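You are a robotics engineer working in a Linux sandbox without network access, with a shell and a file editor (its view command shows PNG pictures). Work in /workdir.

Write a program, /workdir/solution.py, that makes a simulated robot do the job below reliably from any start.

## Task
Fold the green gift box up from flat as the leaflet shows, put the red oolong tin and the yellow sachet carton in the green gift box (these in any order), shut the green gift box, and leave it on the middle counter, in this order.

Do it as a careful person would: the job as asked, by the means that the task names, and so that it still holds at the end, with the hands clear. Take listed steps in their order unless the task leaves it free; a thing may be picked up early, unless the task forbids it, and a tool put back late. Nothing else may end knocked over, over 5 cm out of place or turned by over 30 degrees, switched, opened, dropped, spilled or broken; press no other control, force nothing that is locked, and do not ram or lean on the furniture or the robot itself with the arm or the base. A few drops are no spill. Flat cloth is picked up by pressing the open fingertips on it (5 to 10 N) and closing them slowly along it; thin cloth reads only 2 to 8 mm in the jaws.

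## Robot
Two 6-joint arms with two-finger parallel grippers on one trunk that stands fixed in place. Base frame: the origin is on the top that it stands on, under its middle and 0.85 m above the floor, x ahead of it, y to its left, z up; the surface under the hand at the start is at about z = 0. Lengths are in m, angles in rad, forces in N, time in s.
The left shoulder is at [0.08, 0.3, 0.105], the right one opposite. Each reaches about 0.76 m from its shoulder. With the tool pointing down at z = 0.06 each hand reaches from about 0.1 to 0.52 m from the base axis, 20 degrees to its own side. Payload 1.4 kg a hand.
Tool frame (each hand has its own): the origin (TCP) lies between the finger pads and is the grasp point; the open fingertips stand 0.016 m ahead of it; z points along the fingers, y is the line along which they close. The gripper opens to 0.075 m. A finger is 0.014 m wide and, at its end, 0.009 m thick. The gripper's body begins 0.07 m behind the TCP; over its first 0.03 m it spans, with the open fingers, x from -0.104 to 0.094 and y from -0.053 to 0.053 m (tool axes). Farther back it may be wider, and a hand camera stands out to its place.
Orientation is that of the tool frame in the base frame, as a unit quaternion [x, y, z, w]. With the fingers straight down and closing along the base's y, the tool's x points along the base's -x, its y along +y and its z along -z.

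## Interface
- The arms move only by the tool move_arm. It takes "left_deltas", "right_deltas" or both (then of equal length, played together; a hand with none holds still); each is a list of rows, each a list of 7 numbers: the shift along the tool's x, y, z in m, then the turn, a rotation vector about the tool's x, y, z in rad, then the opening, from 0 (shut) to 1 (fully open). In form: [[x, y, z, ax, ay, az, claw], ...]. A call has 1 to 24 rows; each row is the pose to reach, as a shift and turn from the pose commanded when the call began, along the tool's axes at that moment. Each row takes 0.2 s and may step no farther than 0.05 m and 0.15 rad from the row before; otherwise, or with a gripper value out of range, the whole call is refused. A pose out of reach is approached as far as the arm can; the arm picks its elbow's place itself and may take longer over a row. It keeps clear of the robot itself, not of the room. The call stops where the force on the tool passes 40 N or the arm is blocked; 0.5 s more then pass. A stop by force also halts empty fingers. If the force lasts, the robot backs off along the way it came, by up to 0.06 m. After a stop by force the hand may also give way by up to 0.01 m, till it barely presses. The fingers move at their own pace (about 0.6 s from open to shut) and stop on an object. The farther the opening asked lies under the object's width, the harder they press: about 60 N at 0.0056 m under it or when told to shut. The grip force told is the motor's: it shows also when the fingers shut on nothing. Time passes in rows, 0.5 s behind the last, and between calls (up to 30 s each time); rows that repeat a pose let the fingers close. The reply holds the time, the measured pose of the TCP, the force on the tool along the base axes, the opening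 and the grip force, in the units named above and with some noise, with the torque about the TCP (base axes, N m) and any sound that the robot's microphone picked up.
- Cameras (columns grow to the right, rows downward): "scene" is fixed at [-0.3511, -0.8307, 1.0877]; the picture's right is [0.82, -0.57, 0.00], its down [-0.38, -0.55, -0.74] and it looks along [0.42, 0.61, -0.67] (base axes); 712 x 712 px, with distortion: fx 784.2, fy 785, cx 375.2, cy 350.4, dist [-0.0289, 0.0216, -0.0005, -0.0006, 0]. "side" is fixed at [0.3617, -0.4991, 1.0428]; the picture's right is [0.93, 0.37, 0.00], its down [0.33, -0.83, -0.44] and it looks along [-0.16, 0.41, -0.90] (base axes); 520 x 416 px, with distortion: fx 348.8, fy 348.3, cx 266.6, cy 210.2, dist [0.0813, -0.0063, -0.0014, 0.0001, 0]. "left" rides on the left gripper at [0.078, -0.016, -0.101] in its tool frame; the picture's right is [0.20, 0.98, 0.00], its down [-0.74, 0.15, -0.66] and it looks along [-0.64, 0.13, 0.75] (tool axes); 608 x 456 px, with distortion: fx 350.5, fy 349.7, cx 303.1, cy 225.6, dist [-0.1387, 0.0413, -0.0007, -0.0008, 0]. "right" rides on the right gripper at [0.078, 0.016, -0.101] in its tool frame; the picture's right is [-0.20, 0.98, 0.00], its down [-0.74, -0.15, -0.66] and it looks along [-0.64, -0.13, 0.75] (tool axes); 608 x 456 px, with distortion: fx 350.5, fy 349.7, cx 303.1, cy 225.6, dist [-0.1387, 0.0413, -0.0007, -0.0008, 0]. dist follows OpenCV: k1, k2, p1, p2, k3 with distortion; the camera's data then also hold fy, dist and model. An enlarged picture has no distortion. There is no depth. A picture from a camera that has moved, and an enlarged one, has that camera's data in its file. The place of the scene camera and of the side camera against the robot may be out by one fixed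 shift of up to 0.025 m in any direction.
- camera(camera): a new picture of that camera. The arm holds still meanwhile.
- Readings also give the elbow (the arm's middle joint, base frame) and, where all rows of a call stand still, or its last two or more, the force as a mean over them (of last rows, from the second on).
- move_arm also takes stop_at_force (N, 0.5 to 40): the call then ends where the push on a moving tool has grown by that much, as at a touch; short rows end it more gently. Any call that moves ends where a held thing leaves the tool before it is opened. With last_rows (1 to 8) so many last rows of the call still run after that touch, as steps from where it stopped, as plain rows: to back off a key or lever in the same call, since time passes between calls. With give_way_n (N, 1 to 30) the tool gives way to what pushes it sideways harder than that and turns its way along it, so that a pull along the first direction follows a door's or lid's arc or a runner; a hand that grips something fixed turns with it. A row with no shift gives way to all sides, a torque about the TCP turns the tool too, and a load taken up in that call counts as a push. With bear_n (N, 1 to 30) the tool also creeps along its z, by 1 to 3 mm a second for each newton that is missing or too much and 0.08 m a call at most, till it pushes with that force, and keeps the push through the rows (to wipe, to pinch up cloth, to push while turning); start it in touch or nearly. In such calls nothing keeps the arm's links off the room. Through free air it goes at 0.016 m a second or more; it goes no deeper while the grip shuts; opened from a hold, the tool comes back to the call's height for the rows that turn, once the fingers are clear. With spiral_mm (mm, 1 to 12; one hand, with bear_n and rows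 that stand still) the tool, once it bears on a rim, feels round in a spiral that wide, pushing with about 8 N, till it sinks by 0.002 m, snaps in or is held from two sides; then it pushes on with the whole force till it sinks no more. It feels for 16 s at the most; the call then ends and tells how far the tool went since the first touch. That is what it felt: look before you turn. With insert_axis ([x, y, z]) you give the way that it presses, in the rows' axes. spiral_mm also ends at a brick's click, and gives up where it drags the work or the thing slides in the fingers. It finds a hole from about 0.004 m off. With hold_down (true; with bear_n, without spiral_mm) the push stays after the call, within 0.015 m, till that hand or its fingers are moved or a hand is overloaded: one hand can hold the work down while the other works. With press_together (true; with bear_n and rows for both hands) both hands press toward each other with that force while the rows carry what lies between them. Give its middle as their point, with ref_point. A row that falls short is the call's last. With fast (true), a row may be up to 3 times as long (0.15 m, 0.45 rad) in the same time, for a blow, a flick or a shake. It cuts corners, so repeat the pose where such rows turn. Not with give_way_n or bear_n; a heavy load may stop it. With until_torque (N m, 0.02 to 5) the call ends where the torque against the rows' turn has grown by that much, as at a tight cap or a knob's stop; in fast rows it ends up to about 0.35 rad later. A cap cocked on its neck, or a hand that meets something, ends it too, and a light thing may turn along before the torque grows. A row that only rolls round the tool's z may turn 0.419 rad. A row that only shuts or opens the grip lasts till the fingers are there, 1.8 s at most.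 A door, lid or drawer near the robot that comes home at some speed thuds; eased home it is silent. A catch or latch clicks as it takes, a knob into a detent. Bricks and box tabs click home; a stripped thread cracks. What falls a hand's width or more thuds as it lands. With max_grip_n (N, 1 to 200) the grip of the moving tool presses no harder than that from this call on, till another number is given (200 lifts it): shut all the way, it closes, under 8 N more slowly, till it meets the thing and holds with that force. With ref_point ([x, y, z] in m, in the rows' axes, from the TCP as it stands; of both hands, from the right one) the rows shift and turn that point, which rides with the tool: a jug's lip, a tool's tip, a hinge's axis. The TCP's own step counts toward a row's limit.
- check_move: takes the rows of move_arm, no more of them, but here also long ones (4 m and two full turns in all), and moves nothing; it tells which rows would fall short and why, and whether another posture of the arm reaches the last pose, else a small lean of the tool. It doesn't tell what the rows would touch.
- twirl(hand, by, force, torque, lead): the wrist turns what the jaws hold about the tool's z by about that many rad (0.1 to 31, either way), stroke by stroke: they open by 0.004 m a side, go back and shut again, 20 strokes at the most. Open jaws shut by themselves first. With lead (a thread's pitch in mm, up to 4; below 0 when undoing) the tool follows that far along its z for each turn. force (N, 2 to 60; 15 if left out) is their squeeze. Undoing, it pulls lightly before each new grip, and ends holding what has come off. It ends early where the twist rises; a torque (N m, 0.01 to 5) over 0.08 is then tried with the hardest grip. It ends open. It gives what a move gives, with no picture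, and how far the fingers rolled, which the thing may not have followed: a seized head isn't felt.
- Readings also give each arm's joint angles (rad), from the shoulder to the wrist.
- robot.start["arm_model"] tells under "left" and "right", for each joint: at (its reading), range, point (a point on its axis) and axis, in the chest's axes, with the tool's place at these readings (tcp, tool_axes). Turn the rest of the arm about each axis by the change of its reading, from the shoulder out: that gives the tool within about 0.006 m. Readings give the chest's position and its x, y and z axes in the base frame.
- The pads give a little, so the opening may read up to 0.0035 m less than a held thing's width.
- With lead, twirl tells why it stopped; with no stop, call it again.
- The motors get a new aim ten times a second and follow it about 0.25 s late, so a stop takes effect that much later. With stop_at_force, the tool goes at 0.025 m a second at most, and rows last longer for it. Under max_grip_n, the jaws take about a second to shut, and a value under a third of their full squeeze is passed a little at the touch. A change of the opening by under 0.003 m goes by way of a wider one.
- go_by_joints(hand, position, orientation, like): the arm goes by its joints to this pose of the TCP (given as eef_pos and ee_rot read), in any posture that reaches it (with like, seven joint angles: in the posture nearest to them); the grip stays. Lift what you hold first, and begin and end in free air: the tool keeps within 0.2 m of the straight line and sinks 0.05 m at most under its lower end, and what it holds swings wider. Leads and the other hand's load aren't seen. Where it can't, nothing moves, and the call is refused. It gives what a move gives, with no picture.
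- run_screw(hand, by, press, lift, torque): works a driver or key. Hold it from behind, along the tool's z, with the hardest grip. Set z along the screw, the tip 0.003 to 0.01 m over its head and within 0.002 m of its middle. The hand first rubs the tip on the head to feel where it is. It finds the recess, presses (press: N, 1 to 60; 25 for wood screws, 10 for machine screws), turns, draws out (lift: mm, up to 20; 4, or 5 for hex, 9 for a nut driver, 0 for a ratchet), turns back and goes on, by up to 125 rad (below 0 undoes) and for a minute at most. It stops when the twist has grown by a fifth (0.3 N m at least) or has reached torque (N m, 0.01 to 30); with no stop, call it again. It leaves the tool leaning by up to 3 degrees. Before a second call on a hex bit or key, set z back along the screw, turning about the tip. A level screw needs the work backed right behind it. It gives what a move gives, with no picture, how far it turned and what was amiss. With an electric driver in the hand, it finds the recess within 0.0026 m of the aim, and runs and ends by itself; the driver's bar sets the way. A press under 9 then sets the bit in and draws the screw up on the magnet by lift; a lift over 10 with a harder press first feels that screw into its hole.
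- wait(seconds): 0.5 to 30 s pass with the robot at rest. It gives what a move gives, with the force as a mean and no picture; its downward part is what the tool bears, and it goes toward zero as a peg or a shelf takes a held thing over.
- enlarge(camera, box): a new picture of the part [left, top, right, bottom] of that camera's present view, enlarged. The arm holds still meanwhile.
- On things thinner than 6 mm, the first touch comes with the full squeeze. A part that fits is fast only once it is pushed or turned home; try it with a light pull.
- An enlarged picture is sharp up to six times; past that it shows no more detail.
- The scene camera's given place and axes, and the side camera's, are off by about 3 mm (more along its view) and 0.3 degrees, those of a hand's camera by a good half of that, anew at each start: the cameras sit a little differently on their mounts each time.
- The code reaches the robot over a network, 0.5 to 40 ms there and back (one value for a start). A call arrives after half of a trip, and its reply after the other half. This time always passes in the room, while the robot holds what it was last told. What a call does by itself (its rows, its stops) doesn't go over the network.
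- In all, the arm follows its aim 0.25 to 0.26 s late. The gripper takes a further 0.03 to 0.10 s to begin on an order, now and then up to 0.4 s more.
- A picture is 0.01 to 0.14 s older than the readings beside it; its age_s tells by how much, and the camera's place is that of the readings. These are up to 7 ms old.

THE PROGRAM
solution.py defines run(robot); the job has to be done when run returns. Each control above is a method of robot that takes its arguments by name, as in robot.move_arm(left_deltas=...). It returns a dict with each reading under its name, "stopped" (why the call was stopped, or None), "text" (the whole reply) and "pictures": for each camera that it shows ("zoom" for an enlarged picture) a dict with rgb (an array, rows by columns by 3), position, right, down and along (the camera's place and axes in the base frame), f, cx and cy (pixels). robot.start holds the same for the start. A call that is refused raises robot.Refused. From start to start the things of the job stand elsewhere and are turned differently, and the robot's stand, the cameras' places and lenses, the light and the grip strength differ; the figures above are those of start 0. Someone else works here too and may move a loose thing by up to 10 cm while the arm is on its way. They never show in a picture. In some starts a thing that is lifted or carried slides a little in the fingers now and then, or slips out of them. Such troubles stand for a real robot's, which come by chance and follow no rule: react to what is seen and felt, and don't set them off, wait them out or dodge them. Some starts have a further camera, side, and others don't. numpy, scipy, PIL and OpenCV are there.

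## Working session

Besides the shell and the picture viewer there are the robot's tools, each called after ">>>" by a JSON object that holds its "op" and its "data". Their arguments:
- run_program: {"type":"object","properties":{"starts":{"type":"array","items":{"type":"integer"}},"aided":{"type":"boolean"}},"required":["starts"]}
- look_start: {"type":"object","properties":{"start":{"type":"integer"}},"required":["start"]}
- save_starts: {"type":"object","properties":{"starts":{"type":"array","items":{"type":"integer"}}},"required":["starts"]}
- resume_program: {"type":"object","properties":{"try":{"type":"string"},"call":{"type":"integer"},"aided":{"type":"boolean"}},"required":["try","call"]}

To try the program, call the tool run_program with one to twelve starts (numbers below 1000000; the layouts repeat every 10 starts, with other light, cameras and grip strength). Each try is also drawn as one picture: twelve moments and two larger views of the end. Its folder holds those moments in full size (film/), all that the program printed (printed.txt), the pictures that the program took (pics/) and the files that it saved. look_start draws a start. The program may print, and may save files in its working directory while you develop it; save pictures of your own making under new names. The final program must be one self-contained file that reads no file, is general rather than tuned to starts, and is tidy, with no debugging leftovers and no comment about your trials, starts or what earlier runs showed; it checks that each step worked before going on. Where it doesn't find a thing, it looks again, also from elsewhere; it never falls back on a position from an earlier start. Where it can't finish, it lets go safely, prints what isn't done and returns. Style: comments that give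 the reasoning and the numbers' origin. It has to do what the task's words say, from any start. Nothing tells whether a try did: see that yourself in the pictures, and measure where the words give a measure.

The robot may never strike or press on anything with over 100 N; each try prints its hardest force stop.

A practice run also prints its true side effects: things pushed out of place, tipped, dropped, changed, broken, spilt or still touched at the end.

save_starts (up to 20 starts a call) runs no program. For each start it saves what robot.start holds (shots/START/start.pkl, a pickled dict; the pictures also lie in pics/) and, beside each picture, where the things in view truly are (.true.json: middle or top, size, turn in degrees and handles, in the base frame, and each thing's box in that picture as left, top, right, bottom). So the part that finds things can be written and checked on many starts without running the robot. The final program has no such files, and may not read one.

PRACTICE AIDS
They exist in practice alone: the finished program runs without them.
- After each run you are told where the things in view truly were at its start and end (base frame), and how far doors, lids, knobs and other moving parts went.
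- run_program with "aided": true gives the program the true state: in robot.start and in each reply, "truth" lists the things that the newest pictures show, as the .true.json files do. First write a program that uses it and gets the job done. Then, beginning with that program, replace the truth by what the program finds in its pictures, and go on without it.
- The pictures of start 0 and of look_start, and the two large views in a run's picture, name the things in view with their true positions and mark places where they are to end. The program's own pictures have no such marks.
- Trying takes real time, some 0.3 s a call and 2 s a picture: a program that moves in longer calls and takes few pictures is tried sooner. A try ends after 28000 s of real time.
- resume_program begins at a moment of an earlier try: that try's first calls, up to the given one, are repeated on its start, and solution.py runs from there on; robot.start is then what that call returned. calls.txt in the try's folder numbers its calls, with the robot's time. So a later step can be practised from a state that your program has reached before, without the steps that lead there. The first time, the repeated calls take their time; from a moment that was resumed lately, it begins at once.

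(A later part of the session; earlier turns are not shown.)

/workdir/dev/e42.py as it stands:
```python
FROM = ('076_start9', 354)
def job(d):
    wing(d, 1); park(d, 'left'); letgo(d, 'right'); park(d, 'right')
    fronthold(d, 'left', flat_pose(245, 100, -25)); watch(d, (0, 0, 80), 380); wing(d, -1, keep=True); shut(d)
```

>>> {"op": "resume_program", "data": {"try": "076_start9", "call": 354, "aided": true}}

```text
start 9: the program ran to its end; ended at 943 s after 81 calls; force stops 0; side effects: none; picture: runs/079_start9/film.png
truly, at the start (base frame, m): green gift box middle [0.133, 0.069, 0.002], turned -102.0 degrees; red oolong tin middle [0.289, 0.321, 0.009], turned 114.0 degrees; green gift box inside top [0.137, 0.068, 0.003], turned -102.0 degrees; yellow sachet carton middle [0.372, -0.156, 0.009], turned 23.0 degrees; middle counter top [0.23, 0.02, 0.0], turned -90.0 degrees; gift box leaflet middle [0.504, 0.117, 0.133], turned -90.0 degrees; green gift box left lid wing middle [0.311, 0.128, 0.002], turned to 0.0 degrees (shut 90.0, open 0.0); green gift box left back ear middle [0.233, 0.153, 0.002], turned to 0.0 degrees (shut 90.0, open 0.0); green gift box left inner wall middle [0.17, 0.246, 0.002], turned to -0.0 degrees (shut 90.0, open 0.0); green gift box left wall top middle [0.163, 0.213, 0.002], turned to -0.0 degrees (shut 90.0, open 0.0); green gift box left outer wall middle [0.156, 0.18, 0.002], turned to -0.0 degrees (shut 90.0, open 0.0); green gift box right lid wing middle [0.273, -0.057, 0.002], turned to 0.0 degrees (shut 90.0, open 0.0); green gift box tuck flap middle [0.367, 0.02, 0.002], turned to -0.0 degrees (shut 90.0, open 0.0); green gift box lid middle [0.292, 0.035, 0.002], turned to -0.0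 degrees (shut 90.0, open 0.0); green gift box back wall middle [0.213, 0.052, 0.002], turned to -0.0 degrees (shut 90.0, open 0.0); green gift box right back ear middle [0.191, -0.048, 0.002], turned to 0.0 degrees (shut 90.0, open 0.0)
truly, at the end (base frame, m): green gift box middle [0.284, 0.065, 0.002], turned -148.0 degrees; red oolong tin middle [0.284, 0.058, 0.029], turned 33.0 degrees; yellow sachet carton middle [0.292, 0.059, 0.012], turned 32.0 degrees; middle counter top [0.23, 0.02, 0.0], turned -90.0 degrees; green gift box tuck flap middle [0.261, 0.101, 0.143], turned to 32.3 degrees (shut 90.0, open 0.0); green gift box front wall middle [0.257, 0.108, 0.032], turned to 90.1 degrees (shut 90.0, open 0.0); green gift box left front ear middle [0.337, 0.132, 0.031], turned to 89.4 degrees (shut 90.0, open 0.0); green gift box left lid wing middle [0.343, 0.101, 0.084], turned to 97.1 degrees (shut 90.0, open 0.0); green gift box left wall top middle [0.352, 0.107, 0.063], turned to 83.7 degrees (shut 90.0, open 0.0); green gift box left inner wall middle [0.349, 0.105, 0.034], turned to 95.6 degrees (shut 90.0, open 0.0); green gift box left outer wall middle [0.355, 0.109, 0.032], turned to 89.6 degrees (shut 90.0, open 0.0); green gift box lid middle [0.293, 0.051, 0.099], turned to 41.3 degrees (shut 90.0, open 0.0); green gift box right lid wing middle [0.228, 0.029, 0.085], turned to 103.2 degrees (shut 90.0, open 0.0); green gift box right wall top middle [0.216, 0.022, 0.062], turned to 94.5 degrees (shut 90.0, open 0.0); green gift box right inner wall middle [0.219, 0.024, 0.032], turned to 84.8 degrees (shut 90.0, open 0.0); green gift box right outer wall middle [0.213, 0.02, 0.032], turned to 89.6 degrees (shut 90.0, open 0.0)
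truly, parts that move: green gift box left lid wing turns from 90 (shut) to 0 (open) degrees: 0 at the start, -0.2 to 172 on the way, 97.1 at the end; green gift box left back ear turns from 90 (shut) to 0 (open) degrees: 0 at the start, 0 to 89.5 on the way, 89.5 at the end; green gift box left inner wall turns from 90 (shut) to 0 (open) degrees: -0 at the start, -0 to 95.6 on the way, 95.6 at the end; green gift box left wall top turns from 90 (shut) to 0 (open) degrees: -0 at the start, -0 to 83.9 on the way, 83.7 at the end; green gift box left outer wall turns from 90 (shut) to 0 (open) degrees: -0 at the start, -0 to 89.6 on the way, 89.6 at the end; green gift box right lid wing turns from 90 (shut) to 0 (open) degrees: 0 at the start, -3.1 to 172 on the way, 103.2 at the end; green gift box tuck flap turns from 90 (shut) to 0 (open) degrees: -0 at the start, -25 to 77.7 on the way, 32.3 at the end; green gift box lid turns from 90 (shut) to 0 (open) degrees: -0 at the start, -2.4 to 86.1 on the way, 41.3 at the end
r [  41.5 -100.5   93. ] e[-6.  2. -2.] r[-1.  1.  1.] F[ 6. -1.  1.] w0 [247. 103.   2.] -26 t1 | wingR=29
386 wingR r [ 54.6 -83.7  94.6] e[-4.  3. -1.] r[-0.  1.  1.] F[-2. -6. -2.] w54 [246. 105.   2.] -25 t0 | wingR=79
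388 wingR r [ 51.7 -75.5 101.3] e[ 3. -3. -3.] r[-1. -1. -1.] F[ 3.  1. -1.] w33 [247. 105.   2.] -25 t0 | lid=-2 wingR=99
390 squeeze r [ 51.2 -49.3 100.7] e[-0. -0.  1.] r[-0. -0.  0.] F[-4. -8.  0.] w22 [250. 107.   2.] -23 t0 | innerR=88 lid=1 tuck=41 wingR=150
STOP 391 stopped in row 4 (right hand): the held thing left the tool; the commanded pose is now the measured one
393 squeeze r [ 59.4 -49.   99.9] e[ 1. -0. -0.] r[0. 0. 0.] F[-2. -2.  2.] w9 [250. 107.   2.] -23 t0 | back=84 tuck=46 wingR=172
395 firm r [ 54.1 -49.1 100.5] e[-4.  1.  0.] r[0. 0. 2.] F[ 1. -1.  0.] w5 [250. 107.   2.] -23 t0 | lid=5 tuck=40
399 lid r [ 33.5 -49.7  96.7] e[-0.  0.  1.] r[ 2.  2. -1.] F[-2. -2.  9.] w5 [255. 109.   2.] -29 t0 | back=91 lid=18 topR=92 tuck=32
401 lid r [ 19.8 -54.   89.9] e[ 1. -0.  4.] r[ 2.  1. -2.] F[-0. -2.  7.] w5 [264. 109.   5.] -33 t3 | lid=42 tuck=-25
406 tuck l [-51.4   4.3 126. ] e[ 4. -0.  4.] r[-0. -2. -0.] F[-1.  2.  6.] w0 [257. 106.   2.] -29 t0 | lid=48 tuck=52
408 tuck l [-46.7   4.7 112.8] e[ 6. -1.  6.] r[-1. -2.  0.] F[-6.  4.  7.] w0 [265. 100.   2.] -32 t0 | tuck=78
410 both l [-54.5   4.2  96.9] e[ 7. -2.  6.] r[-0. -2.  0.] F[-1.  2.  7.] w0 [266.  98.   2.] -32 t0 | lid=57 tuck=75
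412 both l [-58.6   3.1  84.9] e[ 8. -4. 11.] r[-1. -3.  0.] F[1. 5. 7.] w0 [267.  96.   2.] -33 t0 | innerR=85 lid=64 topR=95
414 off l [-84.   -3.5  91. ] e[ 0. -2.  4.] r[-1. -1. -0.] F[ 3. -1. -2.] w0 [267.  97.   3.] -33 t1 | tuck=48
416 on l [-40.5  16.1 109.3] e[ 1. -0.  3.] r[-1. -1.  0.] F[-1.  0.  6.] w0 [267.  97.   2.] -33 t0 | tuck=33
419 free r [  6.9 -82.3  80.6] e[ 0. -0. -3.] r[-1.  0. -0.] F[ 1.  3. -3.] w12 [256.  77.   2.] -43 t0 | lid=61 wingR=104
421 down l [-63.6  27.5  81.6] e[-5.  4. -8.] r[1. 1. 0.] F[4. 1. 3.] w0 [256.  76.   2.] -43 t0 | lid=76
423 down l [-69.3  26.6  60. ] e[ -6.   5. -12.] r[2. 2. 0.] F[3. 2. 3.] w0 [256.  76.   2.] -43 t0 | lid=85
426 pressed l [-97.9  25.4  32. ] e[-27.  24. -40.] r[ 7. 10.  1.] F[-1.  0.  2.] w0 [257.  76.   2.] -43 t0 | lid=86 tuck=39
429 left l [-94.5  20.9 130. ] e[-4.  1. -1.] r[ 0.  1. -1.] F[ 0.  1. -0.] w0 [277.  48.   2.] -51 t0 | lid=52 tuck=33
435 end l [-189.6   50.8   91.4] e[-3.  3.  1.] r[1. 1. 0.] F[0. 0. 0.] w0 [284.  65.   2.] -58 t0 | lid=41
```

```bash
cd /workdir; ls; ls dev
```

```text
__pycache__
bak
dev
pics
runs
shots
solution.py
start0
all.py
b.sh
body1.py
body2.pkl
body2.py
box.py
cal.pkl
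cal.py
cal2.py
cal3.py
cal4.py
cal5.py
caldata.pkl
clr.py
des.py
dry.py
e12.py
e13.py
e14.py
e15.py
e16.py
e17.py
e18.py
e19.py
e20.py
e21.py
e22.py
e23.py
e24.py
e25.py
e26.py
e27.py
e28.py
e29.py
e30.py
e31.py
e32.py
e33.py
e34.py
e35.py
e36.py
e37.py
e38.py
e39.py
e40.py
e41.py
e42.py
fit0.py
kin.py
last.sh
lib0.py
lib1.py
lib2.py
lib3.py
mont.py
old
prim.py
self2.pkl
t.py
t2.py
undef.py
viz.py
```

```bash
cd /workdir/dev; wc box.py lib1.py lib2.py lib3.py prim.py e42.py b.sh; cat b.sh; cat box.py
```

```text
  132  1424  8313 box.py
  116  1119  7423 lib1.py
   74   877  5107 lib2.py
   88  1284  7196 lib3.py
  519  8080 44632 prim.py
    4    28   219 e42.py
    2    20   165 b.sh
  935 12832 73055 total
#!/bin/bash
cd /workdir/dev; cat box.py lib1.py lib2.py lib3.py "$@" > ../solution.py; python3 undef.py ../solution.py; mkdir -p /workdir/bak; cp *.py /workdir/bak/
import cv2
import numpy as np
from scipy.spatial.transform import Rotation as Rot
CARD = 3.0
def _both(half): return half + [(u, -v) for u, v in half[::-1]]
def _panels():
    notch = [(-112.5 + 11 * np.cos(a), 11 * np.sin(a)) for a in np.radians([15, 45, 70, 90])]
    P = {'floor': (None, None, _both([(-51.4, 83.3), (51.4, 83.3)])),
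         'front': ('floor', (-51.4, 0), _both(notch + [(-112.5, 80), (-51.4, 80)])),
         'back': ('floor', (51.4, 0), _both([(51.4, 80), (112.5, 80)])),
         'lid': ('back', (112.5, 0), _both([(112.5, 72.3), (212.1, 72.3)])),
         'tuck': ('lid', (212.1, 0), _both([(212.1, 67), (246, 67), (253.7, 65.5), (260.1, 61.1), (264.5, 54.7), (266, 47)]))}
    ear = [(54.5, 80), (54.5, 123), (58.5, 127.3), (93.5, 127.3), (108, 103), (109.7, 80)]
    wing = [(114, 72.3), (118, 87), (127, 100), (140, 112), (155.5, 122.5), (185.5, 122.5), (204, 72.3)]
    for s, k in ((1, 'L'), (-1, 'R')):
        m = lambda pts, t=1: [(t * u, s * v) for u, v in pts]
        P['fear' + k] = ('front', (0, s * 80), m(ear, -1))
        P['bear' + k] = ('back', (0, s * 80), m(ear))
        P['wing' + k] = ('lid', (0, s * 72.3), m(wing))
        P['outer' + k] = ('floor', (0, s * 83.3), m([(-52, 83.3), (-52, 144.3), (52, 144.3), (52, 83.3)]))
        P['top' + k] = ('outer' + k, (0, s * 144.3), m([(-48.5, 144.3), (-48.5, 151), (48.5, 151), (48.5, 144.3)]))
        P['inner' + k] = ('top' + k, (0, s * 151), m([(-48.2, 151), (-45, 209.5), (-10, 209.5), (-8, 212.5), (8, 212.5), (10, 209.5), (45, 209.5), (48.2, 151)]))
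    return P
PANELS = _panels(); NAMES = list(PANELS); HINGES = NAMES[1:]
def pose(p=(0, 0, 0), R=np.eye(3)):
    T = np.eye(4); T[:3, :3] = R; T[:3, 3] = p; return T
def rot(v): return cv2.Rodrigues(np.asarray(v, float))[0]
def apply(T, P): return np.asarray(P, float) @ T[:3, :3].T + T[:3, 3]
def inv(T): return pose(-T[:3, :3].T @ T[:3, 3], T[:3, :3].T)
def flat_pose(x, y, yaw): return pose((x, y, 0), rot([0, 0, np.radians(yaw)]))
def hinge(n):
    c = np.array([*PANELS[n][1], CARD / 2]); out = np.sign([c[0], c[1], 0])
    return c, np.cross(out, [0, 0, 1.]), out
HINGE = {n: hinge(n) for n in HINGES}
def fold(B, ang):
    T = {'floor': B}
    for n in HINGES:
        c, a, _ = HINGE[n]; R = rot(a * np.radians(ang.get(n, 0)))
        T[n] = T[PANELS[n][0]] @ pose(c - R @ c, R)
    return T
RES = 4
def _raster():
    im = np.full((460 * RES, 400 * RES), 255, np.uint8)
    for i, n in enumerate(NAMES):
        cv2.fillPoly(im, [np.round(((np.array(PANELS[n][2]) + [120, 230]) * RES - .5) * 16).astype(np.int32)], i, shift=4)
    return im
RASTER = _raster()
def label(u, v):
    return RASTER[np.clip((v + 230) * RES, 0, 460 * RES - 1).astype(int), np.clip((u + 120) * RES, 0, 400 * RES - 1).astype(int)]
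def cast(T, eye, D):
    "first face along each ray: distance, panel (-1 none), and whether it is a printed face (else a cut edge)"
    t = np.full(len(D), np.inf); who = np.full(len(D), -1); face = np.zeros(len(D), bool)
    for i, n in enumerate(NAMES):
        R = T[n][:3, :3]; e = (eye - T[n][:3, 3]) @ R; d = D @ R
        dz = np.where(abs(d[:, 2]) < 1e-9, 1e-9, d[:, 2])
        for z, out in ((CARD, 1), (0, -1)):
            s = (z - e[2]) / dz
            hit = (s > 0) & (s < t) & (label(e[0] + s * d[:, 0], e[1] + s * d[:, 1]) == i)
            t[hit] = s[hit]; who[hit] = i; face[hit] = (e[2] - z) * out > 0
    return t, who, face
def _rims(step=3.):
    out = []
    for i, n in enumerate(NAMES):
        poly = np.array(PANELS[n][2], float)
        for a, b in zip(poly, np.roll(poly, -1, 0)):
            L = np.linalg.norm(b - a)
            if L < 6: continue
            t = (b - a) / L; k = max(1, int((L - 3) / step))
            for s in 1.5 + (np.arange(k) + .5) * (L - 3) / k:
                p = a + t * s; m = np.array([-t[1], t[0]])
                if label(*(p + m * .8)) == i: m = -m
                if label(*(p + m * .8)) == 255: out.append((i, *p, *m))
    return np.array(out)
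RIMS = _rims()
class Cam:
    def __init__(s, c):
        s.rgb = c['rgb']; s.T = pose(np.array(c['position']) * 1e3, Rot.from_matrix(np.c_[c['right'], c['down'], c['along']]).as_matrix())
        s.f = np.array([c['f'], c.get('fy', c['f'])]); s.c = np.array([c['cx'], c['cy']]); s.k = np.array(c.get('dist', [0] * 5), float)
        s.size = np.array(s.rgb.shape[1::-1])
    def pix(s, P, T=None):
        Q = apply(inv(s.T if T is None else T), P); z = np.maximum(Q[..., 2], 1e-6)
        x, y = np.clip(Q[..., 0] / z, -1.6, 1.6), np.clip(Q[..., 1] / z, -1.6, 1.6)
        k1, k2, p1, p2, k3 = s.k; r = x * x + y * y; g = 1 + r * (k1 + r * (k2 + r * k3))
        return np.stack([x * g + 2 * p1 * x * y + p2 * (r + 2 * x * x), y * g + p1 * (r + 2 * y * y) + 2 * p2 * x * y], -1) * s.f + s.c
    def rays(s, uv, T=None):
        q = cv2.undistortPoints(((np.asarray(uv, float) - s.c) / s.f).reshape(-1, 1, 2), np.eye(3), s.k)[:, 0]
        D = np.c_[q, np.ones(len(q))] @ (s.T if T is None else T)[:3, :3].T
        return D / np.linalg.norm(D, axis=1)[:, None]
def edges(cam, C, T):
    "visible rim points where a printed face borders on something that is not green"
    eye = C[:3, 3]; idx = RIMS[:, 0].astype(int); M = np.array([T[n] for n in NAMES])[idx]
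    ez = np.einsum('ij,ij->i', eye - M[:, :3, 3], M[:, :3, 2])
    L = np.c_[RIMS[:, 1:3], np.where(ez > CARD / 2, CARD, 0)]; N = np.c_[RIMS[:, 3:], np.zeros(len(L))]
    P = np.einsum('ijk,ik->ij', M[:, :3, :3], L) + M[:, :3, 3]; N = np.einsum('ijk,ik->ij', M[:, :3, :3], N)
    uv = cam.pix(P, C); t = cam.pix(P + np.cross(N, M[:, :3, 2]), C) - uv
    n = np.c_[-t[:, 1], t[:, 0]] / (np.linalg.norm(t, axis=1)[:, None] + 1e-9)
    n *= np.sign(np.sum(n * (cam.pix(P + N, C) - uv), 1))[:, None]
    ok = (uv > 5).all(1) & (uv < cam.size - 6).all(1) & (np.linalg.norm(t, axis=1) > .1)
    idx, L, P, uv, n = idx[ok], L[ok], P[ok], uv[ok], n[ok]
    if not len(idx): return idx, L, uv, n
    _, who, face = cast(T, eye, cam.rays(uv - 2.5 * n, C)); ok = (who == idx) & face
    _, who, face = cast(T, eye, cam.rays(uv + 2 * n, C)); ok &= ~face
    return idx[ok], L[ok], uv[ok], n[ok]
def greenness(rgb):
    f = rgb.astype(np.float32) + 4
    return np.log(f[..., 1]) - .5 * np.log(f[..., 0] * f[..., 2]), f[..., 1] - .5 * (f[..., 0] + f[..., 2])
def seek(g, ch, uv, n, k):
    s = np.arange(-k - 4, k + 4.1, .5); Q = (uv[:, None] + s[None, :, None] * n[:, None]).astype(np.float32)
    G, C = (cv2.remap(im, Q[..., 0], Q[..., 1], 1, borderMode=cv2.BORDER_REPLICATE) for im in (g, ch))
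    e = (C[:, 6:-10] - C[:, 10:-6]) * (G[:, 3:-13] - G[:, 13:-3] > .5) * (1 - .4 * abs(s[8:-8]) / k)
    i = np.argmax(e, 1); r = np.arange(len(i))[:, None]; j = i[:, None] + np.arange(3, 13)
    w = np.maximum(C[r, j] - C[r, j + 1], 0) ** 2 + 1e-9
    return np.sum(w * (s[j] + .25), 1) / w.sum(1), e[r[:, 0], i] > 0
def fitcam(cam, B, ang, piv, ks=(30, 18, 10, 6, 4, 4)):
    "true camera pose against a known box"
    from scipy.optimize import least_squares
    T = fold(B, ang); g, ch = greenness(cam.rgb); g = np.clip(g / .25, 0, 1); x = np.zeros(6)
    def C(x): R = rot(x[3:]); return pose(piv - R @ piv + x[:3], R) @ cam.T
    for k in ks:
        idx, L, uv, n = edges(cam, C(x), T)
        if len(idx) < 10: return cam.T, x, 9, 0, uv
        d, ok = seek(g, ch, uv, n, k)
        M = np.array([T[m] for m in NAMES])[idx[ok]]; P = np.einsum('ijk,ik->ij', M[:, :3, :3], L[ok]) + M[:, :3, 3]
        tg = (uv + d[:, None] * n)[ok]; n = n[ok]
        r = least_squares(lambda x: np.r_[np.sum((cam.pix(P, C(x)) - tg) * n, 1), x[:3] / 10, x[3:] / .1], x, loss='cauchy', f_scale=max(.7, k / 6), x_scale=[1] * 3 + [.005] * 3); x = r.x
    return C(x), x, np.median(abs(r.fun)), int(ok.sum()), uv
TRUE = {'front wall': 'front', 'back wall': 'back', 'lid': 'lid', 'tuck flap': 'tuck'}
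for _s, _k in (('left', 'L'), ('right', 'R')):
    TRUE.update({_s + ' ' + a: b + _k for a, b in (('front ear', 'fear'), ('back ear', 'bear'), ('lid wing', 'wing'), ('outer wall', 'outer'), ('wall top', 'top'), ('inner wall', 'inner'))})
def from_truth(things):
    th = {t['name']: t for t in things}; b = th['green gift box']
    return flat_pose(b['centre'][0] * 1e3, b['centre'][1] * 1e3, b['yaw'] + 90), {v: th['green gift box ' + k]['now'] for k, v in TRUE.items() if 'green gift box ' + k in th}
```

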